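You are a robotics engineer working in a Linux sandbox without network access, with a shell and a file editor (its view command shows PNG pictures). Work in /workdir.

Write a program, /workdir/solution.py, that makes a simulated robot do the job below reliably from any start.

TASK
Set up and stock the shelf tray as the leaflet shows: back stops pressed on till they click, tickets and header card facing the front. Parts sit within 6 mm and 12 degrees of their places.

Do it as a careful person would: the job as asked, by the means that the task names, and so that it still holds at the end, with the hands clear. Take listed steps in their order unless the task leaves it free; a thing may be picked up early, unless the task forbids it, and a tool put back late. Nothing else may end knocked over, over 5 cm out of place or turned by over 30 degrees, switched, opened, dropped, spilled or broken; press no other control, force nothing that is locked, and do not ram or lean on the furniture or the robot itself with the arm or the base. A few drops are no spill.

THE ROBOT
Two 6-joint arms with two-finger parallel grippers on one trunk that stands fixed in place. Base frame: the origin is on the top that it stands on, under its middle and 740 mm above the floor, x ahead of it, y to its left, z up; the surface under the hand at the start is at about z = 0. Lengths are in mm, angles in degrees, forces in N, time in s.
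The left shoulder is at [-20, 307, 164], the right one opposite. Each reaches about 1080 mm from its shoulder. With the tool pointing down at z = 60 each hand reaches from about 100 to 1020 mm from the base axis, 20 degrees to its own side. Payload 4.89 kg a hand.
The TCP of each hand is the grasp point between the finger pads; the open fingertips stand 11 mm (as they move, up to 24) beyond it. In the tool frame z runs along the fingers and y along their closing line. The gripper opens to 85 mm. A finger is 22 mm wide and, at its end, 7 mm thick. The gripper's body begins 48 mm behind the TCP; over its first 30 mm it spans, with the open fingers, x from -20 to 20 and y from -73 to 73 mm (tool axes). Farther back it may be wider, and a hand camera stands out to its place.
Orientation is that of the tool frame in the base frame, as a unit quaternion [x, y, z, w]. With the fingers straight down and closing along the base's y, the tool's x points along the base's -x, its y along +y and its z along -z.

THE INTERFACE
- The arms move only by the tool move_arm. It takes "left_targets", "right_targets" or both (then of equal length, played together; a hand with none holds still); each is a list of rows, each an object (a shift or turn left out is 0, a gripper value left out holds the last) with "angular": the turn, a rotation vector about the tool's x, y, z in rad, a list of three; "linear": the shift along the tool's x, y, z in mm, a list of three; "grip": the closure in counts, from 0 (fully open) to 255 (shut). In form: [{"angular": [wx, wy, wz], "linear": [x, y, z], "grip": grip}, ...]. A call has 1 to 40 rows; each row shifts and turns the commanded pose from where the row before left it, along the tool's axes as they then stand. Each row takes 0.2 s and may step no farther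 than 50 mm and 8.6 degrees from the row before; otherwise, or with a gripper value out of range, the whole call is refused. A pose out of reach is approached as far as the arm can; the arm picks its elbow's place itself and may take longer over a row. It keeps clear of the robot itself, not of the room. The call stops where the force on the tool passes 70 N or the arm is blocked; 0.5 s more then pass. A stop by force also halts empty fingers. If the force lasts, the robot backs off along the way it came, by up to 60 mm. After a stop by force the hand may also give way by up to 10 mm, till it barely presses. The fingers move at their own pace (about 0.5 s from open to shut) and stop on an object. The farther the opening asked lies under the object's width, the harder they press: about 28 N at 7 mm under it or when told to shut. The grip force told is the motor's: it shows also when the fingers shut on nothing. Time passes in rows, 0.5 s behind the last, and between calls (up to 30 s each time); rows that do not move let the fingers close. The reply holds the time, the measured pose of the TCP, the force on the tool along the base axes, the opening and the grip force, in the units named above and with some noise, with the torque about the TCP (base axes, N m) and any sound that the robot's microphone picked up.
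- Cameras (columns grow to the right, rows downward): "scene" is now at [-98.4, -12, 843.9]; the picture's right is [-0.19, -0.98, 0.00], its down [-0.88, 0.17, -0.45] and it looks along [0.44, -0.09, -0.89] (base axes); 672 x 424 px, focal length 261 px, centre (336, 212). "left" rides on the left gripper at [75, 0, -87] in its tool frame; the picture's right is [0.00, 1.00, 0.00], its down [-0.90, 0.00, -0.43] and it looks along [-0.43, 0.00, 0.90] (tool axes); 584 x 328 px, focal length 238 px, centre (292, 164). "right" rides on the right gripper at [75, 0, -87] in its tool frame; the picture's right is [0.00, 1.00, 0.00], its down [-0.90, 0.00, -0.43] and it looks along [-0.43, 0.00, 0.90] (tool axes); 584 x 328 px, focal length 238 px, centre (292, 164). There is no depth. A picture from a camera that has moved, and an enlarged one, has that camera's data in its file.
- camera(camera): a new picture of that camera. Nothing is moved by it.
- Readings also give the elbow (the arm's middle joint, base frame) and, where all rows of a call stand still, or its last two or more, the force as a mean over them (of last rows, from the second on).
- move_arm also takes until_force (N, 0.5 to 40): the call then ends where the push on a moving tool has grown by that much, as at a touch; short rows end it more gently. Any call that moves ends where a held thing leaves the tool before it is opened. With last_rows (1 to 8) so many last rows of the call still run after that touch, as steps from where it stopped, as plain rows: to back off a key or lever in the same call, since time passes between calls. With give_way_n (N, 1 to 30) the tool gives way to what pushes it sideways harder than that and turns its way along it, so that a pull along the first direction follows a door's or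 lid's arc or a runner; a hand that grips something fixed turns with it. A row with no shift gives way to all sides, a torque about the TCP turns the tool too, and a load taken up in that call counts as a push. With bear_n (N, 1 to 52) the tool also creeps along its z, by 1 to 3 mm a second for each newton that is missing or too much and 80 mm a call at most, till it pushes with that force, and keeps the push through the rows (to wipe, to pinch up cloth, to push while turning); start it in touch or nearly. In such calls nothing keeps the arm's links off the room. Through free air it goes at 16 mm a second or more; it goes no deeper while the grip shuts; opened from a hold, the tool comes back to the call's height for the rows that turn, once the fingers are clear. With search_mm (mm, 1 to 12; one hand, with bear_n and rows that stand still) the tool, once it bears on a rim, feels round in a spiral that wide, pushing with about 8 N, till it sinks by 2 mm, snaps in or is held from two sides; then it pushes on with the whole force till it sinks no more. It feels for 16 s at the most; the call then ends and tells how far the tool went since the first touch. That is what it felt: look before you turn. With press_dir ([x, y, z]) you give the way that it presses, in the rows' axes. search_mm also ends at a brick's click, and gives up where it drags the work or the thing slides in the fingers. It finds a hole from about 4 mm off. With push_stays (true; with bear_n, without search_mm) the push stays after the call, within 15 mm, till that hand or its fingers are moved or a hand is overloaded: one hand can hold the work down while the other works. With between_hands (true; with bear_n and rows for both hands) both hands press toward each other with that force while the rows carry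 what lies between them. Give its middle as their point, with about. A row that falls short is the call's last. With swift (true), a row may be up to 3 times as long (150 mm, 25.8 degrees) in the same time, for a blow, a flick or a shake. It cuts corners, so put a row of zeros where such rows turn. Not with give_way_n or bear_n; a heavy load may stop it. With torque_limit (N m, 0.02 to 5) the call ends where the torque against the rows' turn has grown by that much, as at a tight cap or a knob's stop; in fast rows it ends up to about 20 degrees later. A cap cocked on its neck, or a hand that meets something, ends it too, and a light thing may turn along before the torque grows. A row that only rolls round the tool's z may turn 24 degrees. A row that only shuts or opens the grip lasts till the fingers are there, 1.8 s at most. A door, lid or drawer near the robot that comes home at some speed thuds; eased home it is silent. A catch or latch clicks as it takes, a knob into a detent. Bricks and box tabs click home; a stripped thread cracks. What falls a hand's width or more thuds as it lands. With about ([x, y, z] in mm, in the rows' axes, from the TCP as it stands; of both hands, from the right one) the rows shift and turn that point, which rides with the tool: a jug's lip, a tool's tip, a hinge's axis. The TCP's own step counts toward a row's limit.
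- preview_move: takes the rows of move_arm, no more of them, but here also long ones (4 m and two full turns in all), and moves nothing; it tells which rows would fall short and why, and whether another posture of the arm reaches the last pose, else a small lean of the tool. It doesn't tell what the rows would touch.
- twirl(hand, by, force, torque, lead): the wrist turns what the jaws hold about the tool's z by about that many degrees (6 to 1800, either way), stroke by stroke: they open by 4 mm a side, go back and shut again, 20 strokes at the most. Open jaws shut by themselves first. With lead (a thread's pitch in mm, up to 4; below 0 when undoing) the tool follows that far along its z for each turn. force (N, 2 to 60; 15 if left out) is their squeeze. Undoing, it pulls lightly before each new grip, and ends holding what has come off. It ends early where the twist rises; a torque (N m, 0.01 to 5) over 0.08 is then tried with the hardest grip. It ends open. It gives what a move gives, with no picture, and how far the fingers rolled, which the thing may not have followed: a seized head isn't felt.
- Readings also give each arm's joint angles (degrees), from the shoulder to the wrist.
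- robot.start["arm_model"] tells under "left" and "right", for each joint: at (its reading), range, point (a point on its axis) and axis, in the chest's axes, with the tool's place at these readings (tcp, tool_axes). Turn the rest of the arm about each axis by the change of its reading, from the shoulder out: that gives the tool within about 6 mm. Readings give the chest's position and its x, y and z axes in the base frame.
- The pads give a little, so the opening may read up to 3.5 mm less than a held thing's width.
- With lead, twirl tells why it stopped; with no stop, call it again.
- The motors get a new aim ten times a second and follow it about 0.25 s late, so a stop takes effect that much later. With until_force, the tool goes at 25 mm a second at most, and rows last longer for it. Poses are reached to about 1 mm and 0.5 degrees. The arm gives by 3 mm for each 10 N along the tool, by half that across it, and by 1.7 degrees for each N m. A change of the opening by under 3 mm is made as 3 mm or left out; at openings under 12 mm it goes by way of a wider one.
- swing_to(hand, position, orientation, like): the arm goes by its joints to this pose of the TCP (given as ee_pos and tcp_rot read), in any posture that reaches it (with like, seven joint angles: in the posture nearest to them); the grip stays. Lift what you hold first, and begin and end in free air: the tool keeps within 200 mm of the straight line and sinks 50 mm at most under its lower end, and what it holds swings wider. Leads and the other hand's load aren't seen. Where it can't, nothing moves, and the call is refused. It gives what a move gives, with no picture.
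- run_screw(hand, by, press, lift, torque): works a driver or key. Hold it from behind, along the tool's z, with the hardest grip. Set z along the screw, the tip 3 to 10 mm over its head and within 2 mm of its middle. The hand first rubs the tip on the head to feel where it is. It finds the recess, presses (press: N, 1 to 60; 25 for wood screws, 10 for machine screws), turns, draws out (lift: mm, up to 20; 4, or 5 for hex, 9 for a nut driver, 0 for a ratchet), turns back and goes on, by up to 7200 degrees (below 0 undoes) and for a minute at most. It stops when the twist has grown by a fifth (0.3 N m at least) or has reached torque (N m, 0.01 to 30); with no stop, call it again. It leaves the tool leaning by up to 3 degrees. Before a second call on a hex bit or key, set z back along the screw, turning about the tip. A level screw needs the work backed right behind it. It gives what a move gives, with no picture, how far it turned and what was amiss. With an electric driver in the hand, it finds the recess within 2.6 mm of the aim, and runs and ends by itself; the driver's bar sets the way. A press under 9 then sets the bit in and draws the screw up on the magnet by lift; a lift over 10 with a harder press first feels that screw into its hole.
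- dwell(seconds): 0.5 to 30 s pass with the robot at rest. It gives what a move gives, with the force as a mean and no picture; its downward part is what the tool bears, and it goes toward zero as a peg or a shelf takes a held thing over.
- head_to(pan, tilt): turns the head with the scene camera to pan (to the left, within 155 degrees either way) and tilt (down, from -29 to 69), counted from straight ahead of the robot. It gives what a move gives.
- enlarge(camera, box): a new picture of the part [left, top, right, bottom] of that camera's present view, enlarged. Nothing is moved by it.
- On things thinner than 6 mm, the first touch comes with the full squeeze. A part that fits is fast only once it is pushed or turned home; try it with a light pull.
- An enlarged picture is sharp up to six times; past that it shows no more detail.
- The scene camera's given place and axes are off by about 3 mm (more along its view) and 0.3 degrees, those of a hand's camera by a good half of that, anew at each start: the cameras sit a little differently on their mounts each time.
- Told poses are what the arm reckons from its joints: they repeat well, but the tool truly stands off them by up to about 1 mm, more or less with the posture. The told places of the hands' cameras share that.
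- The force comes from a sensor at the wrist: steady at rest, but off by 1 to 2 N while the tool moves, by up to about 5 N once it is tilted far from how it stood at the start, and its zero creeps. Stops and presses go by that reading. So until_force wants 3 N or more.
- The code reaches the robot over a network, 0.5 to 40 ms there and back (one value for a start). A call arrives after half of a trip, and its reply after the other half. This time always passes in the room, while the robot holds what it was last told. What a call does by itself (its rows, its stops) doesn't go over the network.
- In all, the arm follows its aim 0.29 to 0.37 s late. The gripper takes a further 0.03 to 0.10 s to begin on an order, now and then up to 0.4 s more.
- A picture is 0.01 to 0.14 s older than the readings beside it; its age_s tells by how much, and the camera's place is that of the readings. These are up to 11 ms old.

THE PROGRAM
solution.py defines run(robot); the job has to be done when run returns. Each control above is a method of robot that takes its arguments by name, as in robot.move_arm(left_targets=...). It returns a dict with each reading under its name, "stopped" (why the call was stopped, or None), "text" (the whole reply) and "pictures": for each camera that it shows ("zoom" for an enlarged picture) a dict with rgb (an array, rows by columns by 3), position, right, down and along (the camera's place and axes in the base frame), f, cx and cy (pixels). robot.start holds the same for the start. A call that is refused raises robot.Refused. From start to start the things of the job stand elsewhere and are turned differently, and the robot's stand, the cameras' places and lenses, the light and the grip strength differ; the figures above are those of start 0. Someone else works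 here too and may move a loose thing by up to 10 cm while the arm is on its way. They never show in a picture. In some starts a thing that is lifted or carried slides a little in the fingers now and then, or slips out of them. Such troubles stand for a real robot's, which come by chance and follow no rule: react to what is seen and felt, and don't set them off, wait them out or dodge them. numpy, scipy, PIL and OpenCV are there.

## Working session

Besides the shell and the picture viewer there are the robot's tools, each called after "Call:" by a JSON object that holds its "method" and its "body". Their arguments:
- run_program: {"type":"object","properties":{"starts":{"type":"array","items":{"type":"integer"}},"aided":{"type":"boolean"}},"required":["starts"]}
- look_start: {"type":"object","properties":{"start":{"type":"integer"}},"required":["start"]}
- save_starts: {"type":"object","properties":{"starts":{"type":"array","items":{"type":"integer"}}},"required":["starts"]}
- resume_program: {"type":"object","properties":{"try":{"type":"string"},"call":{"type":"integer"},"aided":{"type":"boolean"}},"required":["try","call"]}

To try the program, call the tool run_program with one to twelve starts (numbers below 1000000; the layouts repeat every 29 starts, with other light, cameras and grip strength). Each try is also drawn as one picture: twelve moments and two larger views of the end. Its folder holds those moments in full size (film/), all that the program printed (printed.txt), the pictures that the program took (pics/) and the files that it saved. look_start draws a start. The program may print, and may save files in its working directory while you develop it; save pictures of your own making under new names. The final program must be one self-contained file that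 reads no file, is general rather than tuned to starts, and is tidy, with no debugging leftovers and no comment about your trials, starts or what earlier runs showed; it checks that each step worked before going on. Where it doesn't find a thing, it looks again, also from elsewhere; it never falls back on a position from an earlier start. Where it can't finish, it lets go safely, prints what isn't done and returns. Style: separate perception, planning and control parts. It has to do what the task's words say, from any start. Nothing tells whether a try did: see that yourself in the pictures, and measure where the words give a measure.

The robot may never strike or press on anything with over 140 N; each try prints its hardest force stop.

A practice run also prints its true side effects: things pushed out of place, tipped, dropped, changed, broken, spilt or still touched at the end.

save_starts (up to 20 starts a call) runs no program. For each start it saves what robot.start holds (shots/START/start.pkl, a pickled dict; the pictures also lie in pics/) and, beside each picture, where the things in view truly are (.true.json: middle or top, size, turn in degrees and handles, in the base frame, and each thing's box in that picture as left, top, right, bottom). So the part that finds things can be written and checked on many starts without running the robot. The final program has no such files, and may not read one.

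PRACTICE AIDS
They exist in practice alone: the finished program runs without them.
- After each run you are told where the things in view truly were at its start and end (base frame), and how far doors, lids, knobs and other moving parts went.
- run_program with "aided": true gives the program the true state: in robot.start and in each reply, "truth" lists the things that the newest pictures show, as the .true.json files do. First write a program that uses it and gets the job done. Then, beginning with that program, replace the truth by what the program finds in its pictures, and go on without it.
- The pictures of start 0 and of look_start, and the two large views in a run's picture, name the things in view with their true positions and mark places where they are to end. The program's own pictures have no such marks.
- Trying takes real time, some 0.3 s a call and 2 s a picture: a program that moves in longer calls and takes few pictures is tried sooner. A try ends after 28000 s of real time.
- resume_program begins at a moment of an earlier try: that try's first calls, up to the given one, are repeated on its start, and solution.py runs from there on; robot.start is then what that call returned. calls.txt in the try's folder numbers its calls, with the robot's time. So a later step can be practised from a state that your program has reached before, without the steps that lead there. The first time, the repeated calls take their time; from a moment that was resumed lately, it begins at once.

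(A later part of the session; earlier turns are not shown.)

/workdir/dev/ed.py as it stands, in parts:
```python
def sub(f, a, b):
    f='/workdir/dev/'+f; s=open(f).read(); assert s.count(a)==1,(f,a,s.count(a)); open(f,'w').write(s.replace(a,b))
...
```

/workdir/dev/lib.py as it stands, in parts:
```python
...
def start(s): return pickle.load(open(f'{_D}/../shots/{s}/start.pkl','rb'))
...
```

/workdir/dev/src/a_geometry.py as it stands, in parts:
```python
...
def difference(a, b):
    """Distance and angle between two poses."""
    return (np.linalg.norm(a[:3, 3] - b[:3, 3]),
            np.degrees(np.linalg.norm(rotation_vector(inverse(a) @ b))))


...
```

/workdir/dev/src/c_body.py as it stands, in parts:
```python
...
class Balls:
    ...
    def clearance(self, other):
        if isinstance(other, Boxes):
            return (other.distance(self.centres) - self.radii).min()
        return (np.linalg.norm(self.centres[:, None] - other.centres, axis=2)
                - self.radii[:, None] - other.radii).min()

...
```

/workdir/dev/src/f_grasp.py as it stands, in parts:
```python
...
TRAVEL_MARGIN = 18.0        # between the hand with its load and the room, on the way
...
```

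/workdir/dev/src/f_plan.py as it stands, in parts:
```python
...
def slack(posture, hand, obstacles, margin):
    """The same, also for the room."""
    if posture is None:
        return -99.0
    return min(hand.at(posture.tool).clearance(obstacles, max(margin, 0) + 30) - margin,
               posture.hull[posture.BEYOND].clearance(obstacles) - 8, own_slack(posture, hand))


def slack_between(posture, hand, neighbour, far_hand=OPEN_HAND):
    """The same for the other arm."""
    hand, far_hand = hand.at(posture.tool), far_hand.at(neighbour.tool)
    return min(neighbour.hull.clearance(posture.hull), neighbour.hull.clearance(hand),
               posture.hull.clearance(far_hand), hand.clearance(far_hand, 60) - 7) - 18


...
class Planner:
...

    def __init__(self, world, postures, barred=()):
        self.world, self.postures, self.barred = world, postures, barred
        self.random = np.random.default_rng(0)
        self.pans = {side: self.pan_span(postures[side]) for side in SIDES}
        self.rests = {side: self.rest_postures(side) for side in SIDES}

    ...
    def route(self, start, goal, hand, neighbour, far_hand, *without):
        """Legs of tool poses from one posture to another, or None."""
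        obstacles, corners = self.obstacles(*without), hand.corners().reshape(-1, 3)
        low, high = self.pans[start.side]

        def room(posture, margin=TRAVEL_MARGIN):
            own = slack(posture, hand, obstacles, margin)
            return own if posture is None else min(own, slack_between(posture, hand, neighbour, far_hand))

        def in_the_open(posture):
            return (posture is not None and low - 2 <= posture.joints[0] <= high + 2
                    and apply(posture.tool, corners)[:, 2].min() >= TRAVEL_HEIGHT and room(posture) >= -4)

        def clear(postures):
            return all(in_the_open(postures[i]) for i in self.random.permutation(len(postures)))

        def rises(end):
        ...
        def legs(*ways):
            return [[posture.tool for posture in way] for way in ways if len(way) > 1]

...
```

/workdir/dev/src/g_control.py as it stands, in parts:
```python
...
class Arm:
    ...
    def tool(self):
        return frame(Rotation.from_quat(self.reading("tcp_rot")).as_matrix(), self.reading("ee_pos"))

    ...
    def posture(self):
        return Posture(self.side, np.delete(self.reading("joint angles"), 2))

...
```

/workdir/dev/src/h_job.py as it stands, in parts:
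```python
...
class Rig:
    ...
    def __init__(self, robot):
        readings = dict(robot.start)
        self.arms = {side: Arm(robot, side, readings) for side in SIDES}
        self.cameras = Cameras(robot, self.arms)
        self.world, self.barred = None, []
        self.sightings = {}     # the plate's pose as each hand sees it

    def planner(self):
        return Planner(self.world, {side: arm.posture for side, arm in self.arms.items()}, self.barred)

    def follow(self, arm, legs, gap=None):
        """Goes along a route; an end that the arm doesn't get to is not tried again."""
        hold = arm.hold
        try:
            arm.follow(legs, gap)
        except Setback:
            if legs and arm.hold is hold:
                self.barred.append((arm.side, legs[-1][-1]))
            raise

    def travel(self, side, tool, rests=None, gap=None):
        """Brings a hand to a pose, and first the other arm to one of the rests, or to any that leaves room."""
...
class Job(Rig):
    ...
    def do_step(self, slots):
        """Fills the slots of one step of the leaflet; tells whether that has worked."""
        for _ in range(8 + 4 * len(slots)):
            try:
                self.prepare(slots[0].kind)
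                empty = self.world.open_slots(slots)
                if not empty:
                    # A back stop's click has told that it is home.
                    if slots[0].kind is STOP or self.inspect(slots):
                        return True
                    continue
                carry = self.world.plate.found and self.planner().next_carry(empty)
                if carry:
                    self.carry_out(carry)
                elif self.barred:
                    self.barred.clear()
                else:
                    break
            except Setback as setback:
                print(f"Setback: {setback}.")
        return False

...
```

```bash
cd /workdir/dev; cat src/g_control.py src/e_track.py
```

```text
# =====================================================================================
# CONTROL
# =====================================================================================

class Setback(Exception):
    """A step didn't work; the job looks again and goes on from what it finds."""


def paced(poses, step, angle=7.0):
    """Row by row along a way, starting and ending softly."""
    lengths = [max(d / step, a / angle, 1e-6) for d, a in map(difference, poses, poses[1:])]
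    marks = np.concatenate([[0], np.cumsum(lengths)])
    for count in itertools.count(1):
        speeds = np.minimum(1, np.minimum(np.arange(count) + 1, count - np.arange(count)) / 3)
        if speeds.sum() >= marks[-1]:
            break
    spots = np.interp(np.cumsum(speeds) / speeds.sum() * marks[-1], marks, np.arange(len(poses)))
    starts = np.minimum(spots.astype(int), len(poses) - 2)
    return [between(poses[i], poses[i + 1], spot - i) for i, spot in zip(starts, spots)]


@dataclass(eq=False)
class Hold:
    side: str
    part: Thing
    grasp: Grasp
    pose: np.ndarray        # of the part, in the tool's frame


class Arm:
    """One arm and its gripper. Rows are steps from the commanded pose, so that is kept track of."""

    def __init__(self, robot, side, readings):
        self.robot, self.side, self.readings = robot, side, readings
        self.aim, self.hold, self.clicked = self.tool, None, False

    def reading(self, name):
        return self.readings[f"{self.side}_{name}"]

    @property
    def tool(self):
        return frame(Rotation.from_quat(self.reading("tcp_rot")).as_matrix(), self.reading("ee_pos"))

    @property
    def posture(self):
        return Posture(self.side, np.delete(self.reading("joint angles"), 2))

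    @property
    def gap(self):
        return self.reading("finger_gap")

    @property
    def hand(self):
        """The gripper's boxes with what it holds, in the tool's frame."""
        held = [self.hold.part.kind.shape.boxes.at(self.hold.pose)] if self.hold else []
        return Boxes.joined([gripper(round(self.gap))] + held)

    def grips(self, width):
        return max(width - 4, 2) < self.gap < width + 2.5 and self.reading("grasp_force") > 4

    def play(self, poses, gap=None, **options):
        """One row for each pose, with the fingers set in the last ones; tells why it was stopped."""
        steps = [inverse(a) @ b for a, b in zip([self.aim] + poses, poses)]
        rows = [{"linear": step[:3, 3].tolist(), "angular": rotation_vector(step).tolist()} for step in steps]
        if gap is not None:
            rows[-3:][0]["grip"] = int(np.clip(round(3 * (OPEN - gap)), 0, 255))
        for first in range(0, len(rows), 40):
            self.readings.update(self.robot.move_arm(**{f"{self.side}_targets": rows[first:first + 40]}, **options))
            self.clicked |= any(sound in self.readings["text"] for sound in ("snap", "click"))
            if self.readings["stopped"]:
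                break
        self.aim = self.tool if self.readings["stopped"] else poses[-1]
        if self.hold:
            self.hold.part.pose = self.tool @ self.hold.pose
            if not self.grips(self.hold.grasp.width):
                raise Setback(f"the {self.forget_hold().part.name} slipped out of the fingers")
        return self.readings["stopped"]

    def settle(self):
        """In free air the tool stands on its aim, so what lies between them is partly a wrong belief."""
        distance, degrees = difference(self.aim, self.tool)
        aim = between(self.aim, self.tool, 0.15 if degrees < 1.2 else 1.0)
        aim[:3, 3] = between(self.aim, self.tool, 1 - 0.5 / max(distance, 1.0))[:3, 3]
        self.aim = aim

    def follow(self, legs, gap=None, step=40.0):
        """Goes along the legs of a route, through free air."""
        poses = [self.aim]
        for leg in legs:
            poses += paced([poses[-1]] + leg[1:], step)
        if not legs and gap is None:
            return
        stopped = self.play(poses[1:] or poses, gap)
        missed = difference(self.tool, poses[-1])[0] > 15
        self.settle()
        if stopped or missed:
            raise Setback(f"the {self.side} arm didn't get through: {stopped or 'it fell short'}")

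    def go(self, tool, step=25.0):
        self.follow([[self.aim, tool]], step=step)

    def move_by(self, offset, step=20.0):
        self.go(shift(*offset) @ self.aim, step)

    def feel(self, tool, way, force, step=5.0):
        """Goes to the line that leads out from a pose, then along it to the pose; tells whether it met something."""
        out = (self.aim - tool)[:3, 3] @ way
        poses = paced([self.aim, along(way, out) @ tool], 10.0, 4.0)
        poses += [along(way, rest) @ tool for rest in np.linspace(out, 0, min(int(abs(out) / step), 32) + 2)[1:]]
        met = self.play(poses, until_force=force) is not None
        if not met and difference(self.tool, tool)[0] > 8:
            met, self.aim = True, self.tool
        on_line = along(way, (self.tool - tool)[:3, 3] @ way) @ tool
        if met and max(difference(on_line, self.tool)) < 2.5:
            self.aim = on_line
        return met

    def set_gap(self, gap):
        self.play([self.aim], gap)

    def take_hold(self, part, grasp):
        """Shuts the fingers, which centres and squares the part between them."""
        off = inverse(part.pose @ grasp.tool) @ self.tool
        self.set_gap(grasp.squeeze)
        if not self.grips(grasp.width):
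            raise Setback(f"the fingers didn't get hold of the {part.name}")
        off = shift(off[0, 3], 0, off[2, 3]) @ turn(Y, np.degrees(rotation_vector(off)[1]))
        self.hold = part.hold = Hold(self.side, part, grasp, inverse(grasp.tool @ off))
        part.carrier, part.slot, part.found = None, None, False

    def forget_hold(self):
        hold, self.hold = self.hold, None
        if hold.part.hold is hold:
            hold.part.hold = None
        return hold

    def let_go(self):
        self.set_gap(self.forget_hold().grasp.release)


class Cameras:
    """Takes pictures, and knows for each what the robot itself hides."""

    def __init__(self, robot, arms):
        self.robot, self.arms = robot, arms
        self.whole = dict(robot.start["pictures"])
        self.lenses = {"scene": Lens(0.25), "left": Lens(), "right": Lens()}

    def view_of(self, name, picture):
        arms = self.arms.values()
        return View(picture, self.lenses[name], Boxes.joined([MAST_FOOT] + [arm.hand.at(arm.tool) for arm in arms]),
                    Balls.joined([MAST] + [arm.posture.links for arm in arms]))

    def take(self, name, around=None):
        """A picture, enlarged round the given points if these lie close together."""
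        whole = self.whole[name]
        size = np.array(whole["rgb"].shape[1::-1])
        if around is not None:
            pose = self.arms[name].tool @ CAMERA_MOUNT if name in SIDES else camera_pose(whole)
            local = apply(inverse(pose), np.reshape(around, (-1, 3)))
            pixels = np.clip(local[:, :2] / np.maximum(local[:, 2:], 1) * whole["f"] + size / 2, 0, size)
            span = size * np.clip((np.ptp(pixels, axis=0) / size).max(), 0.2, 1)
            if span[0] < 0.85 * size[0]:
                corner = np.clip((pixels.min(0) + pixels.max(0) - span) / 2, 0, size - span)
                box = [int(value) for value in (*corner, *(corner + span))]
                return self.view_of(name, self.robot.enlarge(camera=name, box=box)["pictures"]["zoom"])
        self.whole[name] = self.robot.camera(camera=name)["pictures"][name]
        view = self.view_of(name, self.whole[name])
        view.balance()
        return view


def anyhow(shift_by, turn_by):
    """The freedoms of a part that leans on others."""
    return np.diag([shift_by] * 3 + [turn_by] * 3)


def in_slot(kind, shift_by):
    """The freedoms of a flat part that a slot holds upright."""
    degrees = min(12, np.degrees(2 * shift_by / kind.shape.size[0]))
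    return [(shift_by, 0, 0, 0, 0, 0), (0, 0, shift_by, 0, 0, 0), (0, 0, 0, 0, degrees, 0)]


def free_seats(world, part):
    """Wherever the part may have dropped in. A back stop sits only where it was pressed on."""
    return [Spot(carrier.pose @ slot.seat, carrier, slot) for carrier in world.things for slot in carrier.kind.slots
            if slot is part.slot or slot.kind is part.kind is not STOP and not world.sitting_in(slot)]


def search_fallen(views, world, part):
    """By its colour, the likeliest pose of a part that may lie or lean anyhow near where it last was."""
    sights, skin = [Sight(view, world, [part]) for view in views], skin_of(part.kind, (part.colour,))
    shape, spans = part.kind.shape, part.position[:2, None] + (-280, 280)
    random, size, count = np.random.default_rng(0), shape.size.max(), 20000
    spots = np.array([spot for z in (8, 35, 70) for spot in hot_spots(sights, (part.colour,), spans, z, size, 4)])
    poses = np.tile(np.eye(4), (count, 1, 1))
    angles = random.normal(size=(count, 3)) * (999, 10 if size > 100 else 999, 999)
    poses[:, :3, :3] = Rotation.from_euler("ZYX", angles, degrees=True).as_matrix()
    poses[:, :3, 3] = random.choice(spots, count) + random.normal(0, size / 8, (count, 3))
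    poses[:, 2, 3] = random.exponential(10, count) - (poses[:, 2, :3] @ shape.corners.T).min(1)
    starts = [*poses[np.argsort(-merit(sights, skin.thinned(), poses))[:40]], part.pose,
              search(sights, skin, part.kind, spans).pose] + [seat.pose for seat in free_seats(world, part)]

    def score(poses):
        sunk = np.maximum(-(poses[:, 2, :3] @ shape.corners.T + poses[:, 2, 3:]).min(1) - 1, 0)
        return merit(sights, skin, poses) - sunk * skin.area / 20

    best = climb(score, np.array(starts), anyhow(size / 16, 8), 24)[0]
    return climb(score, np.array([best @ flip for flip in FLIPS]), anyhow(size / 24, 5), 24, keep=4)[0]


def fit_part(views, world, part, pose, freedoms, pivot=None, reach=5):
    return fit_outline(views, part.kind.shape, pose, freedoms, reach, world.obstacles(part), edge_paints(part), pivot)


def registered(views, world):
    """The views that show the plate, each set off so that it shows it just where it is thought to be."""
    fits = [refine([view], world, world.plate, 4) for view in views]
    for view, fit in zip(views, fits):
        view.pose = world.plate.pose @ inverse(fit.pose) @ view.pose
    return [view for view, fit in zip(views, fits) if fit.support > 0.3]


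def fit_seated(views, world, part):
    """Fits a part in the tray: at its seat, unless the edges clearly show it riding up in its slot."""
    seat = min(world.seats(part.slot), key=lambda seat: difference(seat, part.pose)[1])
    if not part.slot.rim:
        return fit_part(views, world, part, seat, on_table(5, 8), reach=9)
    home = fit_part(views, world, part, seat, in_slot(part.kind, 1), seat, 2)
    raised = fit_part(views, world, part, seat @ shift(z=5), in_slot(part.kind, 6), seat, 12)
    return raised if raised.support > home.support + 0.06 and raised.pose[2, 3] > seat[2, 3] else home


def fit_lodged(views, world, part):
    """The best fit of a part that has caught with one end in its slot."""
    seat, length = part.carrier.pose @ part.slot.seat, part.kind.shape.size[0]
    starts = [seat @ shift(x, 0, up + length / 2 * abs(np.sin(np.radians(degrees)))) @ turn(Y, degrees)
              for x in (-20, -10, 0, 10, 20) for up in (0, 10) for degrees in np.linspace(-1, 1, 5) * min(2400 / length, 30)]
    return max((fit_part(views, world, part, start, in_slot(part.kind, 6), start, 12) for start in starts),
               key=lambda fit: fit.support * fit.count)


def likely_poses(views, world, part):
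    """Where a lost part may be, in a slot or anyhow; the poses that the most edges bear out come first."""
    near = [view for view in views if view.lens.trust == 1] or views
    fits = [fit_part(near, world, part, seat.pose, on_table(3, 2)) for seat in free_seats(world, part)]
    fits += [fit_lodged(near, world, part)] if part.slot and part.slot.rim else []
    fits = [fit for fit in fits if fit.support > 0.35]
    fits.append(fit_part(near, world, part, search_fallen(views, world, part), anyhow(3, 3)))
    return [fit.pose for fit in sorted(fits, key=lambda fit: -fit.support * fit.count)]


def levelled(pose, like):
    """The pose with the tilt and height of another, or None if they differ much."""
    axis = np.cross(like[2, :3], pose[2, :3])
    degrees = np.degrees(np.arctan2(np.linalg.norm(axis), like[2, :3] @ pose[2, :3]))
    if degrees < 4 and abs(pose[2, 3] - like[2, 3]) < 3:
        return shift(z=like[2, 3] - pose[2, 3]) @ pose @ turn(unit(axis), degrees)
    return None


def least_moved(kind, pose, last):
    """Of the poses that look alike, the one that a part most likely took if it toppled over its foot."""
    def effort(pose):
        feet = apply(pose, -kind.height / 2 * Z) - apply(last, -kind.height / 2 * Z)
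        return np.linalg.norm(feet[:2]) + difference(pose, last)[1] / 10 - 20 * pose[2, 2]

    return min((pose @ flip for flip in FLIPS[:2 if kind in (STOP, DIVIDER) else 4]), key=effort)


def fit_fallen(views, world, part, pose):
    """Fits a part to the edges in close views: the spot where it rests, and how well they bear that out."""
    def fitted(pose, freedoms):
        return fit_part(views, world, part, pose, freedoms)

    fit = max((fitted(fitted(pose @ flip, anyhow(3, 3)).pose, anyhow(1.5, 1.5))
               for flip in (FLIPS[::2] if part.kind is DIVIDER else FLIPS[:1])), key=lambda fit: fit.support)
    seats = [seat for seat in free_seats(world, part) if difference(seat.pose, fit.pose)[0] < 6]
    levels = (levelled(fit.pose, rest @ flip) for rest in [seat.pose for seat in seats] or part.kind.rests for flip in FLIPS)
    fit = next((fitted(level, on_table(2, 2)) for level in levels if level is not None), fit)
    spot = seats[0] if seats else Spot(fit.pose)
    spot.pose = least_moved(part.kind, fit.pose, part.pose)
    return spot, fit.support


def lettered(rows):
    """Whether brightness goes up and down along a row."""
    trend = np.polynomial.polynomial.polyfit(np.arange(rows.shape[1]), rows.T, 2)
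    return (rows - np.polynomial.polynomial.polyval(np.arange(rows.shape[1]), trend)).std(1).max() > 0.045


def dark_foot(rows):
    return rows[0].mean() < rows[-1].mean() - 0.15


def pale_foot(rows):
    return rows[0].mean() > rows[-1].mean() + 0.25


# What is printed on a part: a test, the face (turned so far from the front) and the patch on it (x0, x1, z0, z1).
PRINTS = {
    TICKET: [(lettered, 0, patch) for patch in ((-20, -8, 9, 13), (8, 20, 9, 13), (-12, 12, -1, 1))],
    HEADER: [(pale_foot, 0, (x, x + 50, -12, 58)) for x in (-80, -25, 30)],
    CARTON: [(dark_foot, degrees, (-14, 14, -40, 40)) for degrees in (0, 90, 180, 270)],
}


def print_votes(view, others, kind, pose):
    """How many printed patches the view shows as they should be at this pose, less those that it shows otherwise."""
    votes = 0
    for test, degrees, (x0, x1, z0, z1) in PRINTS[kind]:
        face = pose @ turn(Z, degrees) @ shift(y=-kind.shape.size[int(degrees % 180 == 0)] / 2)
        xs, zs = np.meshgrid(np.linspace(x0, x1, 25), np.linspace(z0, z1, 7))
        points = apply(face, np.dstack([xs, 0 * xs, zs]))
        pixels, scale = view.project(points)
        corners = points[::3, ::6].reshape(-1, 3)
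        if (unit(face[:3, 3] - view.eye) @ face[:3, 1] > 0.28 and scale.max() < (x1 - x0) / 15
                and view.shows(corners, -5).all() and not others.hide(corners, view.eye).any()):
            votes += 1 if test(sample(view.tones, pixels).mean(2)) else -1
    return votes


def orient_by_print(views, world, part):
    """Turns a part's pose the way that its print speaks for; tells by how many votes, or 0 if that is open."""
    flips = {TICKET: FLIPS, HEADER: FLIPS[:2], CARTON: FLIPS[::2]}[part.kind]
    votes = [sum(print_votes(view, world.obstacles(part), part.kind, part.pose @ flip) for view in views) for flip in flips]
    part.pose = part.pose @ flips[np.argmax(votes)]
    return max(votes) - max(sorted(votes)[-2], 0) if max(votes) > 0 else 0
```

```bash
cd /workdir; ls; ls runs 2>/dev/null | tail -3; cat dev/hook_log.py; cat dev/lib.py | head -80; cat dev/src/c_body.py
```

```text
__pycache__
dev
lay.py
pics
runs
shots
solution.py
start0
tile.py
032_start83
032_start84
032_start86


# ---------------------------------------------------------------- dev logging
import pickle, sys, traceback, re
LOG, EVENTS = [], []
def _tag(depth=2):
    f = sys._getframe(depth); tag = []
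    while f and len(tag) < 7:
        if f.f_code.co_name not in ('play', 'do_step', 'run', 'call', '<module>', '<listcomp>', '<lambda>', 'w', '<genexpr>', 'follow', 'go'): tag.append(f.f_code.co_name)
        if f.f_code.co_name == 'run': break
        f = f.f_back
    return '<'.join(tag)
class Spy:
    def __init__(s, robot):
        s._r, s.start, s.Refused, s.n, s.truth, s.state = robot, robot.start, robot.Refused, 0, robot.start.get('truth'), dict(robot.start)
    def __getattr__(s, name):
        def call(**kw):
            r = getattr(s._r, name)(**kw); s.n += 1; tag = _tag()
            if 'truth' in r: s.truth = r['truth']
            if 'left_ee_pos' in r: s.state = {k: v for k, v in r.items() if k not in ('pictures', 'truth')}
            e = dict(n=s.n, name=name, tag=tag, state=s.state, truth=r.get('truth'), kw={k: v for k, v in kw.items() if not k.endswith('targets')}, side=next((k[:-8] for k in kw if k.endswith('targets')), kw.get('camera')))
            if r.get('pictures'):
                e['pic'] = {k: v for k, v in list(r['pictures'].values())[0].items() if k != 'rgb'}; e['world'] = snap()
            LOG.append(e)
            if name == 'move_arm':
                h = e['side']; extra = ' '.join(l for l in r['text'].split('\n') if not l.startswith(('t:', 'left', 'right', 'chest', 'head', 'stopped')))
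                st = re.sub(r'stopped in row (\d+).*changed by as much.*', r'TOUCH\1', r['stopped'] or '')
                say(f"#{s.n} t{r['t']:.0f} {h[0]} {tag} {r[h+'_ee_pos']} F{r[h+'_force']} T{r[h+'_torque']} g{r[h+'_finger_gap']}/{r[h+'_grasp_force']}", st[:110], extra[:250])
            return r
        return call
LINES = []
_print = print
def say(*a): LINES.append(' '.join(map(str, a)))
def print(*a, **k):
    say(*a)
    if not str(a[0]).startswith('   '): _print(*a)
def snap():
    w = JOB.world if JOB else None
    if w is None: return None
    ks = w.kit
    return dict(table=w.table, kit=[(t.kind.name, t.colour, t.pose.copy(), ks.index(t.carrier) if t.carrier else None, t.carrier.kind.slots.index(t.slot) if t.carrier else None, t.found, t.doubtful) for t in ks],
                holds={h: (ks.index(a.hold.part), a.hold.pose.copy()) for h, a in JOB.arms.items() if a.hold}, lenses={k: (l.trust, l.error, l.gains, l.table_seen) for k, l in JOB.cameras.lenses.items()})
_refine, _presence, _search, _calibrate = refine, presence, search, calibrate
def refine(views, world, thing, reach):
    f = _refine(views, world, thing, reach); t = _tag()
    if 'orient' not in t: say('   fit', t, thing.name, f.pose[:3, 3].round(1), round(heading(f.pose), 2), 'moved', (inverse(thing.pose) @ f.pose)[:2, 3].round(1), round(heading(inverse(thing.pose) @ f.pose), 1), 'sup %.2f' % f.support, f.count, f.doubt.round(2))
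    return f
def presence(views, world, thing):
    f = _presence(views, world, thing); say('   presence', _tag(), thing.name, '%.2f/%.2f' % (f.share, f.looks)); return f
def search(sights, skin, kind, *a, **k):
    f = _search(sights, skin, kind, *a, **k); say('   search', kind.name, f.pose[:3, 3].round(), round(heading(f.pose)), '%.2f/%.2f' % (f.share, f.looks)); return f
def calibrate(views, *a):
    r = _calibrate(views, *a); say('   calibrated', len(views), r and (r[0].round(2), r[1][:3, 3].round(1), round(heading(r[1]), 2))); return r
_touch, _fit_fallen, _orient = Job.touch, fit_fallen, orient_by_print
def touch(job, arm, pose, above, force):
    r = _touch(job, arm, pose, above, force); d = inverse(pose) @ arm.tool @ arm.hold.pose; say('   short %.1f' % r, d[:2, 3].round(1), np.degrees(rotation_vector(d)).round(1)); return r
Job.touch = touch
def fit_fallen(views, world, part, pose):
    sp, sup = _fit_fallen(views, world, part, pose); say('   fallen', part.name, len(views), sp.pose[:3, 3].round(1), 'up', sp.pose[:3, 2].round(2), 'head', round(heading(sp.pose)), sp.carrier and sp.carrier.name, 'sup %.2f' % sup); return sp, sup
def orient_by_print(views, world, part):
    r = _orient(views, world, part); say('   print', part.name, len(views), 'votes', r, 'head', round(heading(part.pose)), 'up %.2f' % part.pose[2, 2]); return r
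_pick = Job.carry_out
def w(job, c):
    say('== CARRY', f'(after #{job.arms["left"].robot.n})', c.part.name, c.pick.side, c.put.side, 'cost %.1f' % c.cost, 'from', c.part.pose[:3, 3].round(), 'to', c.spot.pose[:3, 3].round(1), round(heading(c.spot.pose)), c.spot.carrier and c.spot.carrier.name, 'grasp', c.pick.grasp.tool[:3, 3].round(), c.pick.grasp.tool[:3, 2].round(2), c.pick.grasp.width)
    _pick(job, c)
Job.carry_out = w
JOB = None
def run(robot):
    global JOB
    JOB = Job(Spy(robot))
    try: globals().get('MAIN', Job.run)(JOB)
    except Exception: say(traceback.format_exc()); _print(traceback.format_exc()[-400:])
    finally:
        open('trace.txt', 'w').write('\n'.join(LINES) + '\n')
        pickle.dump(dict(log=LOG, end=snap(), start={k: v for k, v in robot.start.items() if k != 'pictures'}), open('log.pkl', 'wb'))
import glob,os
_D=os.path.dirname(os.path.abspath(__file__))
exec(compile(''.join(open(f).read() for f in sorted(glob.glob(_D+'/src/*.py'))),'solution','exec'))
import pickle,json,time,sys
def start(s): return pickle.load(open(f'{_D}/../shots/{s}/start.pkl','rb'))
def truth(s):
    return json.load(open(f'{_D}/../shots/{s}/pics/000_scene.true.json'))['things']
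def tool_of(r,h): return frame(Rotation.from_quat(r[h+'_tcp_rot']).as_matrix(),r[h+'_ee_pos'])
def joints_of(r,h): return np.delete(r[h+'_joint angles'],2)
from PIL import Image
def load_run(name):
    """log entries with pictures attached lazily"""
    d=f'{_D}/../runs/{name}'; R=pickle.load(open(d+'/log.pkl','rb'))
    files=sorted((f for f in glob.glob(d+'/pics/*.png') if not os.path.basename(f).startswith('000_')),key=lambda f:int(os.path.basename(f).split('_')[0]))
    P=[e for e in R['log'] if 'pic' in e]
    if len(files)==len(P):
        for e,f in zip(P,files): e['file']=f
    else:
        for e,f in zip(P,files): e['file']=f
        print('picture count differs',len(files),len(P))
    R['pics']=P
    return R
def pic(e):
    p=dict(e['pic']); p['rgb']=np.array(Image.open(e['file']).convert('RGB')); return p
def robot_of(st):
    P=[Posture(h,joints_of(st,h)) for h in SIDES]
    return Boxes.joined([MAST_FOOT]+[gripper(round(st[h+'_finger_gap'])).at(tool_of(st,h)) for h in SIDES]), Balls.joined([MAST]+[p.links for p in P])
NAMES={'back stop':(STOP,'orange'),'lane divider':(DIVIDER,'grey'),'front fence':(FENCE,'grey'),'mini liner carton':(CARTON,'purple'),'cotton swab carton':(CARTON,'green'),'fabric plaster carton':(CARTON,'red'),'header card':(HEADER,'teal'),**{c+' price ticket':(TICKET,c) for c in COLOURS},
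 'shelf tray plate':(PLATE,'grey'),'shelf tray leaflet':(LEAFLET,'grey'),'ticket card box':(STOCK_BOX,'yellow'),'card holder':(HOLDERS[0],'wood'),'divider holder':(HOLDERS[1],'wood'),'fence holder':(HOLDERS[2],'wood'),'ticket holder':(HOLDERS[3],'wood')}
def true_pose(t):
    T=shift(*t['centre'])@turn(Z,t['yaw'])@turn(X,t['tilt'])
    if NAMES[t['name']][0] in (PLATE,LEAFLET,STOCK_BOX)+HOLDERS: T[2,3]=0
    return T
def merged(lists):
    th=[]
    for t in (t for l in lists for t in l):
        if t['name'] in NAMES and not any(u['name']==t['name'] and np.linalg.norm(np.array(u['centre'])-t['centre'])<20 for u in th): th.append(t)
    return th
def compare(world,th,quiet=False):
    out=[];worst=0
    for t in th:
        k,c=NAMES[t['name']];T=true_pose(t)
        m=min((x for x in world.things if x.kind is k and x.colour==c),key=lambda x:np.linalg.norm(x.pose[:3,3]-T[:3,3]),default=None)
        if m is None: out.append(f'MISS {c} {k.name}');continue
        d=np.linalg.norm(m.pose[:3,3]-T[:3,3]); a=min(difference(m.pose@turn(Z,f),T)[1] for f in ((0,) if k in (PLATE,LEAFLET) else (0,180)))
        if d>5 or a>5 or not quiet: out.append(f"{'BAD ' if d>8 or a>8 else ''}{m.name.replace(' ','_')}:{d:.0f}/{a:.0f}")
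    return ' '.join(out)
def draw(view,things,scale=1):
    im=cv2.resize(view.rgb,None,fx=scale,fy=scale,interpolation=cv2.INTER_CUBIC).copy()
    for t in things:
        for body in t.kind.shape.bodies:
            for a,b,_,_ in convex_edges(body):
                p,s=view.project(apply(t.pose,[a,b]))
                if s.min()>0.02 and np.abs(p).max()<5000: cv2.line(im,tuple((p[0]*scale*4-2).astype(int)),tuple((p[1]*scale*4-2).astype(int)),(0,255,255),1,cv2.LINE_AA,2)
    return im
def views_of(R,entries,errors=False):
    L={c:Lens(0.25 if c=='scene' else 1.0,R['errors'][c] if errors else np.zeros(6)) for c in ('scene','left','right')}
    for e in R['pics']:
        if e['pic']['f']<345 and ('survey' in e['tag'] or 'calib' in e['tag']): View(pic(e),L[e['side']],*robot_of(e['state'])).balance()
    return [View(pic(e),L[e['side']],*robot_of(e['state'])) for e in entries]
PAL=dict(table=(90,60,40),wood=(230,170,60),grey=(220,220,220),orange=(255,110,0),red=(255,0,40),purple=(160,60,255),green=(0,220,0),teal=(0,200,220),yellow=(255,255,0))
def classes(v): return sum(v.member([c])[...,None]*np.array(PAL[c]) for c in PAINTS).astype(np.uint8)
def world_from(sn):
    w=World(sn['table'])
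    for t,(k,c,p,ci,si,f,d) in zip(w.kit,sn['kit']):
        t.colour,t.pose,t.found,t.doubtful=c,p.copy(),f,d;t.carrier=None if ci is None else w.kit[ci];t.slot=None if ci is None else t.carrier.kind.slots[si]
    return w
def view_at(e,sn=None):
    sn=sn or e['world'];B,A=robot_of(e['state']);w=world_from(sn)
    if e['world']: B=Boxes.joined([B]+[w.kit[i].kind.shape.boxes.at(tool_of(e['state'],h)@p) for h,(i,p) in e['world']['holds'].items()])
    return View(pic(e),Lens(*sn['lenses'][e['side']]),B,A)


# =====================================================================================
# THE ROBOT'S BODY. The left arm mirrors the right one; joints are the six that move.
# =====================================================================================

SIDES = ("left", "right")
MIRROR = np.diag([1.0, -1.0, 1.0, 1.0])
SHOULDER = np.array([60.0, -420.0, 164.0])
UPPER_ARM, FOREARM, WRIST_OFFSET, WRIST, HAND = 425.0, 392.0, 134.0, 100.0, 242.0
JOINT_RANGES = np.array([(-170, 170), (-95, 112), (2, 164), (-66, 273), (-170, 170), (-175, 175)])
OPEN = 85.2
CAMERA_MOUNT = frame(np.array([(0, 1, 0), (-0.9027, 0, -0.4302), (-0.4302, 0, 0.9027)]).T, (75, 0, -87.5))


def other(side):
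    return SIDES[side == "left"]


def mirrored(side, pose):
    return MIRROR @ pose @ MIRROR if side == "left" else pose


def base_of(side):
    return mirrored(side, frame(position=SHOULDER))[:3, 3]


class Balls:
    """A set of spheres."""

    def __init__(self, centres, radii):
        self.centres, self.radii = centres, radii

    @classmethod
    def along(cls, *links):
        """Spheres along (start, end, radius, count) links."""
        return cls(np.concatenate([np.linspace(a, b, count) for a, b, _, count in links]),
                   np.concatenate([np.full(count, radius) for _, _, radius, count in links]))

    @classmethod
    def joined(cls, sets):
        return cls(np.concatenate([s.centres for s in sets]), np.concatenate([s.radii for s in sets]))

    def __getitem__(self, rows):
        return Balls(self.centres[rows], self.radii[rows])

    def clearance(self, other):
        if isinstance(other, Boxes):
            return (other.distance(self.centres) - self.radii).min()
        return (np.linalg.norm(self.centres[:, None] - other.centres, axis=2)
                - self.radii[:, None] - other.radii).min()

    def hide(self, points, eye, margin=0.0):
        """Which points cannot be seen from the eye."""
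        lengths = np.linalg.norm(points - eye, axis=1)
        depths = np.clip(unit(points - eye) @ (self.centres - eye).T, 0, lengths[:, None])
        return (((self.centres - eye) ** 2).sum(1) - depths ** 2 < (self.radii + margin) ** 2).any(1)


MAST = Balls.along(((-15, 0, 94), (-175, 0, 820), 20, 30))
TRUNK = Balls.joined([MAST, Balls(np.array([(-135.0, 0, 850)]), np.array([75.0]))])
MAST_FOOT = Boxes.spanning((-105, 73, -25, 25, 88, 109), (-48, 48, -48, 48, 0, 60), (-35, 35, -35, 35, 60, 88))


def link_spheres():
    """An arm's spheres, as steps from the shoulder: up, aside, and along upper arm, forearm, wrist and hand."""
    up, aside, upper, fore, wrist, down = np.eye(6)
    root, elbow = WRIST_OFFSET * aside, UPPER_ARM * upper
    fore_end = elbow + FOREARM * fore
    hinge = fore_end + WRIST_OFFSET * aside
    flange = hinge + WRIST * wrist
    return Balls.along(
        (-150 * up, 20 * up, 62, 5), (40 * aside, 160 * aside, 60, 5),
        (root - 5 * upper, root + elbow + 10 * upper, 54, 13), (elbow + 27 * aside, elbow + 150 * aside, 58, 4),
        (elbow + 7 * aside - 25 * fore, elbow + 7 * aside + 90 * fore, 60, 4),
        (elbow + 7 * aside + 130 * fore, fore_end + 7 * aside, 42, 9), (fore_end - 13 * aside, hinge, 42, 5),
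        (hinge - 12 * wrist, flange + 10 * wrist, 42, 5), (flange - 20 * down, flange + 80 * down, 42, 5))


class Posture:
    """An arm at given joint angles: its tool's pose and its links."""

    SPHERES = link_spheres()
    ROOT, SHOULDER, BEYOND, FOREARM, WRIST = slice(0, 23), slice(5, 11), slice(11, None), slice(27, 37), slice(40, None)
    HULL_RADII = np.maximum(SPHERES.radii, np.repeat((71, 0, 81.5, 0, 68, 0), (3, 7, 13, 4, 23, 5)))     # the links' covers

    def __init__(self, side, joints):
        self.side, self.joints = side, np.asarray(joints, float)
        pan, lift, bend, pitch, lean, _ = np.radians(self.joints)
        ahead, aside = np.array([(np.cos(pan), np.sin(pan), 0), (-np.sin(pan), np.cos(pan), 0)])
        upper, fore, wrist, above = (np.sin(a) * ahead + np.cos(a) * Z for a in (
            lift, lift + bend, lift + bend - pitch + np.pi / 2, lift + bend - pitch))
        down = -above * np.sin(lean) + aside * np.cos(lean)
        steps = np.array([Z, aside, upper, fore, wrist, down])
        tcp = SHOULDER + np.array([0, WRIST_OFFSET, UPPER_ARM, FOREARM, WRIST, HAND]) @ steps
        tool = frame(np.column_stack([-wrist, np.cross(wrist, down), down]), tcp)
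        self.tool = mirrored(side, tool @ turn(Z, self.joints[5]))
        self.links = Balls((SHOULDER + self.SPHERES.centres @ steps) * (1, -1 if side == "left" else 1, 1),
                           self.SPHERES.radii)
        self.hull = Balls(self.links.centres, self.HULL_RADII)

    @classmethod
    def reaching(cls, side, pose):
        """The elbow-up posture that puts the tool there, or None."""
        pose = mirrored(side, pose)
        down = pose[:3, 2]
        flange = pose[:3, 3] - HAND * down - SHOULDER
        radius = np.hypot(*flange[:2])
        if radius < WRIST_OFFSET + 10:
            return None
        pan = np.arctan2(flange[1], flange[0]) - np.arcsin(WRIST_OFFSET / radius)
        ahead, aside = np.array([(np.cos(pan), np.sin(pan), 0), (-np.sin(pan), np.cos(pan), 0)])
        wrist = unit(np.cross(down, aside))
        out, up = (flange - WRIST * wrist) @ ahead, (flange - WRIST * wrist)[2]
        cosine = (out ** 2 + up ** 2 - UPPER_ARM ** 2 - FOREARM ** 2) / (2 * UPPER_ARM * FOREARM)
        if abs(cosine) > 0.97 or abs(down @ aside) > 0.93:
            return None
        bend = np.arccos(cosine)
        lift = np.arctan2(out, up) - np.arctan2(FOREARM * np.sin(bend), UPPER_ARM + FOREARM * cosine)
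        joints = np.degrees([(pan + np.pi) % (2 * np.pi) - np.pi, lift, bend,
                             lift + bend - np.arctan2(-wrist[2], wrist @ ahead), np.arccos(down @ aside),
                             np.arctan2(pose[:3, 0] @ np.cross(wrist, down), -pose[:3, 0] @ wrist)])
        if (joints < JOINT_RANGES[:, 0] + 4).any() or (joints > JOINT_RANGES[:, 1] - 4).any():
            return None
        return cls(side, joints)


def fingertip(gap):
    """How far the fingertips stand beyond the TCP."""
    return np.interp(gap, (5, 25, 45, 65, 85), (24.1, 23.6, 21.6, 17.7, 10.9))


@functools.lru_cache(maxsize=None)
def gripper(gap):
    """The gripper's boxes in the tool's frame."""
    tip, inner = fingertip(gap), gap / 2
    spans = [(-20, 20, -42, 42, -103, -49), (-35, 35, -35, 35, -140, -103),
             (-55, -31, -15, 15, -120, -84), (30, 98, -14, 14, -118, -82)]
    for half, near, far, back, front in ((11, inner, inner + 7, tip - 37.5, tip),
                                         (8, inner + 5, inner + 13.5, tip - 37.5, tip - 6.5),
                                         (14, inner + 5, inner + 22, tip - 45, tip - 26),
                                         (14, inner + 5, inner + 33, tip - 62, tip - 38),
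                                         (18, 20, 63 + gap / 8.5, -85, tip - 60)):
        spans += [(-half, half, s * near, s * far, back, front) for s in (-1, 1)]
    return Boxes.spanning(*spans)


OPEN_HAND = gripper(OPEN)
```

```bash
cd /workdir; grep -n "Setback" runs/032_start84/trace.txt | head -3; n=$(grep -n "Setback" runs/032_start84/trace.txt | head -1 | cut -d: -f1); sed -n "$((n-6)),$((n+12))p" runs/032_start84/trace.txt | cut -c1-420
```

```text
106:Setback: the right arm didn't get through: it fell short.
109:Setback: the right arm didn't get through: it fell short.
112:Setback: the right arm didn't get through: it fell short.
#89 t277 r feel<press<put<carry_out [221.9, 199.4, 79.7] F[-4.4, -4.7, 27.9] T[-0.06, 0.05, -0.02] g8.0/26.1  heard: snap
#90 t278 r press<put<carry_out [222.0, 199.4, 79.7] F[-4.1, -4.8, 28.0] T[-0.07, 0.07, -0.01] g8.0/25.9  
#91 t280 r set_gap<let_go<put<carry_out [221.9, 199.4, 79.7] F[0.2, -0.7, 0.2] T[0.13, 0.01, 0.0] g14.0/0.0  
#92 t282 r move_by<put<carry_out [221.5, 198.5, 147.2] F[-0.2, 0.1, -0.3] T[0.02, -0.03, 0.01] g14.0/0.0  
== CARRY (after #92) back stop left left cost 13.1 from [199. 613.   8.] to [300. 720.  36.] -120 None grasp [ 0. 19.  6.] [ 0.   -0.78 -0.63] 43.6
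#93 t288 r travel<pick<carry_out [173.5, 174.1, 426.9] F[0.1, -0.4, 0.0] T[0.07, 0.0, 0.01] g14.0/0.1  
Setback: the right arm didn't get through: it fell short.
== CARRY (after #93) back stop left left cost 13.1 from [199. 613.   8.] to [300. 720.  36.] -120 None grasp [ 0. 19.  6.] [ 0.   -0.78 -0.63] 43.6
#94 t291 r travel<pick<carry_out [173.6, 174.1, 426.8] F[0.1, -0.2, 0.3] T[0.05, 0.0, 0.0] g14.0/0.0  
Setback: the right arm didn't get through: it fell short.
== CARRY (after #94) back stop left left cost 13.1 from [199. 613.   8.] to [300. 720.  36.] -120 None grasp [ 0. 19.  6.] [ 0.   -0.78 -0.63] 43.6
#95 t294 r travel<pick<carry_out [173.6, 174.1, 426.8] F[0.0, -0.2, -0.2] T[0.04, -0.02, 0.0] g14.0/0.0  
Setback: the right arm didn't get through: it fell short.
== CARRY (after #95) back stop left left cost 13.1 from [199. 613.   8.] to [300. 720.  36.] -120 None grasp [ 0. 19.  6.] [ 0.   -0.78 -0.63] 43.6
#96 t297 r travel<pick<carry_out [173.6, 174.1, 426.8] F[0.5, -0.4, -0.1] T[0.08, 0.06, 0.0] g14.0/0.1  
Setback: the right arm didn't get through: it fell short.
== CARRY (after #96) back stop left left cost 13.1 from [199. 613.   8.] to [300. 720.  36.] -120 None grasp [ 0. 19.  6.] [ 0.   -0.78 -0.63] 43.6
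#97 t300 r travel<pick<carry_out [173.6, 174.1, 426.8] F[0.1, -0.5, 0.3] T[0.1, 0.0, 0.0] g14.0/0.0  
Setback: the right arm didn't get through: it fell short.
```

```bash
cd /workdir/dev; cat ed.py; cat > /tmp/e1.py <<'EOF'
import sys; sys.path.insert(0,'/workdir/dev')
from ed import *
sub('src/g_control.py','''    def go(self, tool, step=25.0):''','''    def retrace(self, legs, distance):
        """Goes back along a route from where the arm stands, till it is so far from there."""
        way = [pose for leg in legs for pose in leg]
        apart = [difference(pose, self.tool)[0] for pose in way]
        here = int(np.argmin(apart))
        back = next((i for i in range(here, 0, -1) if apart[i] > distance), 0)
        self.follow([[self.aim] + way[back:here + 1][::-1]])

    def go(self, tool, step=25.0):''')
sub('src/h_job.py','''self.world, self.barred = None, []
''','''self.world = None
        self.barred = []        # poses of a hand that have failed
        self.stalls = []        # places that a hand didn't get past
''')
sub('src/h_job.py','''for side, arm in self.arms.items()}, self.barred)''','''for side, arm in self.arms.items()}, self.barred, self.stalls)''')
sub('src/h_job.py','''"""Goes along a route; an end that the arm doesn't get to is not tried again."""''','''"""Goes along a route. Where the arm stalls it backs off, and that place and that end are not tried again."""''')
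sub('src/h_job.py','''                self.barred.append((arm.side, legs[-1][-1]))
''','''                self.barred.append((arm.side, legs[-1][-1]))
                self.stalls.append((arm.side, arm.tool[:3, 3]))
                arm.retrace(legs, STALL_RADIUS + 30)
''')
sub('src/h_job.py','''                elif self.barred:
                    self.barred.clear()
''','''                elif self.barred:
                    self.barred, self.stalls = [], []
''')
sub('src/f_plan.py','''    def __init__(self, world, postures, barred=()):
        self.world, self.postures, self.barred = world, postures, barred''','''    def __init__(self, world, postures, barred=(), stalls=()):
        self.world, self.postures, self.barred, self.stalls = world, postures, barred, stalls''')
sub('src/f_plan.py','''        low, high = self.pans[start.side]

        def room(posture, margin=TRAVEL_MARGIN):
            own = slack(posture, hand, obstacles, margin)
            return own if posture is None else min(own, slack_between(posture, hand, neighbour, far_hand))
''','''        (low, high), stalls = self.pans[start.side], [place for side, place in self.stalls if side == start.side]

        def room(posture, margin=TRAVEL_MARGIN):
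            own = slack(posture, hand, obstacles, margin)
            return own if posture is None else min(own, slack_between(posture, hand, neighbour, far_hand),
                                                   *(np.linalg.norm(posture.tool[:3, 3] - place) - STALL_RADIUS for place in stalls))
''')
EOF
python3 /tmp/e1.py; head -22 src/f_grasp.py
```

```text
def sub(f, a, b):
    f='/workdir/dev/'+f; s=open(f).read(); assert s.count(a)==1,(f,a,s.count(a)); open(f,'w').write(s.replace(a,b))
def cut(f, a, b, new):
    """replaces from a up to (not including) b"""
    f='/workdir/dev/'+f; s=open(f).read(); assert s.count(a)==1,(f,a,s.count(a)); i=s.index(a); j=s.index(b,i+1) if b else len(s); open(f,'w').write(s[:i]+new+s[j:])


# =====================================================================================
# PLANNING. A part goes to its place in one carry, or by way of a spot where it is taken anew.
# =====================================================================================

TRAVEL_MARGIN = 18.0        # between the hand with its load and the room, on the way
TRAVEL_HEIGHT = 100.0       # of their lowest point, on the way
GRASP_MARGIN = 1.0          # between the fingers and the neighbours of what they take
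SWEEPS = (1, 1, 0.7, 0.4, 0.4, 0.25)        # how much of the arm each joint moves
PAD = np.array([(x, 0.0, -z) for x in np.arange(-10.5, 11) for z in np.arange(0.5, 30)])    # from the fingertips


@dataclass(eq=False)
class Grasp:
    tool: np.ndarray        # in the part's frame
    width: float
    opening: float          # of the fingers on their way to the part
    cost: float
    final: bool = False     # fit for putting the part into the tray
    low: bool = False       # the fingertips go down to what the part lies on
```

```bash
cd /workdir/dev; cat > /tmp/e1.py <<'EOF'
import sys; sys.path.insert(0,'/workdir/dev')
from ed import *
sub('src/f_grasp.py','''SWEEPS = (''','''STALL_RADIUS = 70.0         # by which a hand keeps off a place that it didn't get past
SWEEPS = (''')
sub('src/f_plan.py','hand.clearance(far_hand, 60) - 7) - 18','hand.clearance(far_hand, 60) - 12) - 26')
EOF
python3 /tmp/e1.py; cat allfeas.sh; cat insp.py; grep -n "fallen\|search\|Setback\|CARRY" ../runs/032_start10/trace.txt | tail -22 | cut -c1-200
```

```text
#!/bin/bash
export OMP_NUM_THREADS=1 OPENBLAS_NUM_THREADS=1; cd /workdir/dev
echo ${@:-$(seq 0 28)} | tr ' ' '\n' | xargs -P2 -I{} sh -c '(timeout 200 python3 feas.py "[{}]" 2>&1 || echo {} BROKE) | tail -1' | sort -n | sed -E 's/wall[0-9]+ \[\[.*\]\]//' | cut -c1-170
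from lib import *
import glob
def groups(R):
    out=[];cur=[]
    for e in R['log']:
        if 'pic' in e:
            if e['tag'].endswith('look_from<inspect'): cur.append(e)
            elif cur: out.append(cur);cur=[]
        elif cur and 'inspect' not in e['tag']: out.append(cur);cur=[]
    if cur: out.append(cur)
    return [g[i:i+4] for g in out for i in range(0,len(g),4)]
def truth_upto(R,n):
    th=[]
    for e in R['log']:
        if e['n']>n: break
        if e['truth'] and e['n']>n-9: th=merged([e['truth'],th])
    return th
def register(views,w):
    out=[]
    for v in views:
        f=refine([v],w,w.plate,4)
        if f.support>0.3:
            v.pose=w.plate.pose@inverse(f.pose)@v.pose; out.append(v)
    return out
if __name__=='__main__':
  rows=[]
  for d in sorted(sum((glob.glob(f'/workdir/runs/{r}_start*') for r in sys.argv[1].split(',')),[])):
    name=os.path.basename(d)
    try: R=load_run(name)
    except Exception as x: continue
    for g in groups(R):
        w=world_from(g[-1]['world']); th=truth_upto(R,g[-1]['n'])
        tp=[t for t in th if 'plate' in t['name']]
        if not tp: continue
        views=register([view_at(e,g[-1]['world']) for e in g],w)
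        last=max((PARTS.index(p.kind) for p in w.riders(w.plate)),default=0)
        for p in w.riders(w.plate):
            if PARTS.index(p.kind)!=last: continue
            seat=min(w.seats(p.slot),key=lambda s:difference(s,p.pose)[1]); p.pose=seat
            ts=true_pose(tp[0])@p.slot.seat
            t=min((t for t in th if NAMES[t['name']][0] is p.kind),key=lambda t:np.linalg.norm(t['centre']-ts[:3,3]),default=None)
            err=(np.linalg.norm(t['centre']-ts[:3,3]),t['tilt']) if t else (99,0)
            size=p.kind.shape.size[0]; deg=min(12,np.degrees(14/size))
            fr=on_table(5,8) if p.kind is CARTON else [(4,0,0,0,0,0),(0,0,7,0,0,0),(0,0,0,0,deg,0)]
            f=fit_outline(views,p.kind.shape,seat,fr,12,w.obstacles(p),(p.colour,),pivot=seat)
            f0=fit_outline(views,p.kind.shape,seat,np.array(fr)/7,2,w.obstacles(p),(p.colour,),pivot=seat)
            D=inverse(seat)@f.pose
            rows.append((name,g[-1]['n'],p.kind.name,len(views),err[0],err[1],*D[:3,3],difference(seat,f.pose)[1],f.support,f0.support,f.count))
  pickle.dump(rows,open(f'/tmp/insp_{sys.argv[1]}.pkl','wb'))
37:   search carton [  -5. -236.   44.] -178 0.85/1.88
38:   search carton [ 319. -263.   44.] 22 0.97/7.22
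39:   search divider holder [159. 230.   0.] 21 0.84/7.02
40:   search fence holder [431.  -9.   0.] 92 0.89/8.95
41:   search ticket holder [ 223. -264.    0.] 78 0.79/6.61
42:   search back stop [391. 272.   8.] 175 0.99/9.56
43:   search back stop [218. 388.   8.] -178 0.98/8.69
44:   search back stop [415. 366.   8.] 169 0.99/8.48
52:== CARRY (after #44) back stop left left cost 11.8 from [391. 272.   8.] to [580. 315.  36.] 120 None grasp [ 0. 19.  6.] [ 0.   -0.78 -0.63] 43.6
71:== CARRY (after #57) back stop left left cost 2.2 from [580. 315.  36.] to [165.1  20.   47.9] 177 plate grasp [ 0.  0. 32.] [ 0.  0. -1.] 8.0
89:== CARRY (after #71) back stop left right cost 23.7 from [218. 388.   8.] to [ 340. -345.   36.] 0 None grasp [  0.  21. -10.] [ 0.   -0.63  0.78] 43.6
116:== CARRY (after #92) back stop left left cost 3.9 from [ 340. -345.   36.] to [239.2  16.2  47.9] -3 plate grasp [ 0.  0. 32.] [ 0.  0. -1.] 8.0
137:== CARRY (after #107) back stop left left cost 11.7 from [415. 366.   8.] to [430. 345.  36.] 180 None grasp [ 0. 19.  6.] [ 0.   -0.78 -0.63] 43.6
154:== CARRY (after #120) back stop left left cost 1.9 from [430. 345.  36.] to [313.1  12.3  47.9] 177 plate grasp [ 0.  0. 32.] [ 0.  0. -1.] 8.0
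173:== CARRY (after #134) divider left left cost 3.5 from [166. 215.  35.] to [128.4  29.7  39.5] -93 plate grasp [-14.   0.  28.] [ 0.  0. -1.] 4.0
216:== CARRY (after #166) divider left left cost 2.2 from [178. 184.  35.] to [202.7  26.   39.5] -93 plate grasp [-14.   0.  28.] [ 0.  0. -1.] 4.0
235:== CARRY (after #180) divider left left cost 11.9 from [153. 247.  35.] to [276.5  22.3  39.5] -93 plate grasp [-35.   0.  27.] [ 0.71  0.   -0.71] 4.0
255:== CARRY (after #196) divider left left cost 9.7 from [139. 279.  35.] to [350.4  18.6  39.5] -93 plate grasp [-28.   0.  24.] [ 0.87  0.   -0.5 ] 4.0
267:Setback: the divider slipped out of the fingers.
271:   search divider [103. 295.   2.] 71 0.88/1.97
275:   fallen divider 3 [105.4 289.4  14.4] up [ 0.94 -0.32  0.14] head 70 None sup 0.29
276:   search divider [103. 295.   2.] 71 0.88/1.97
```

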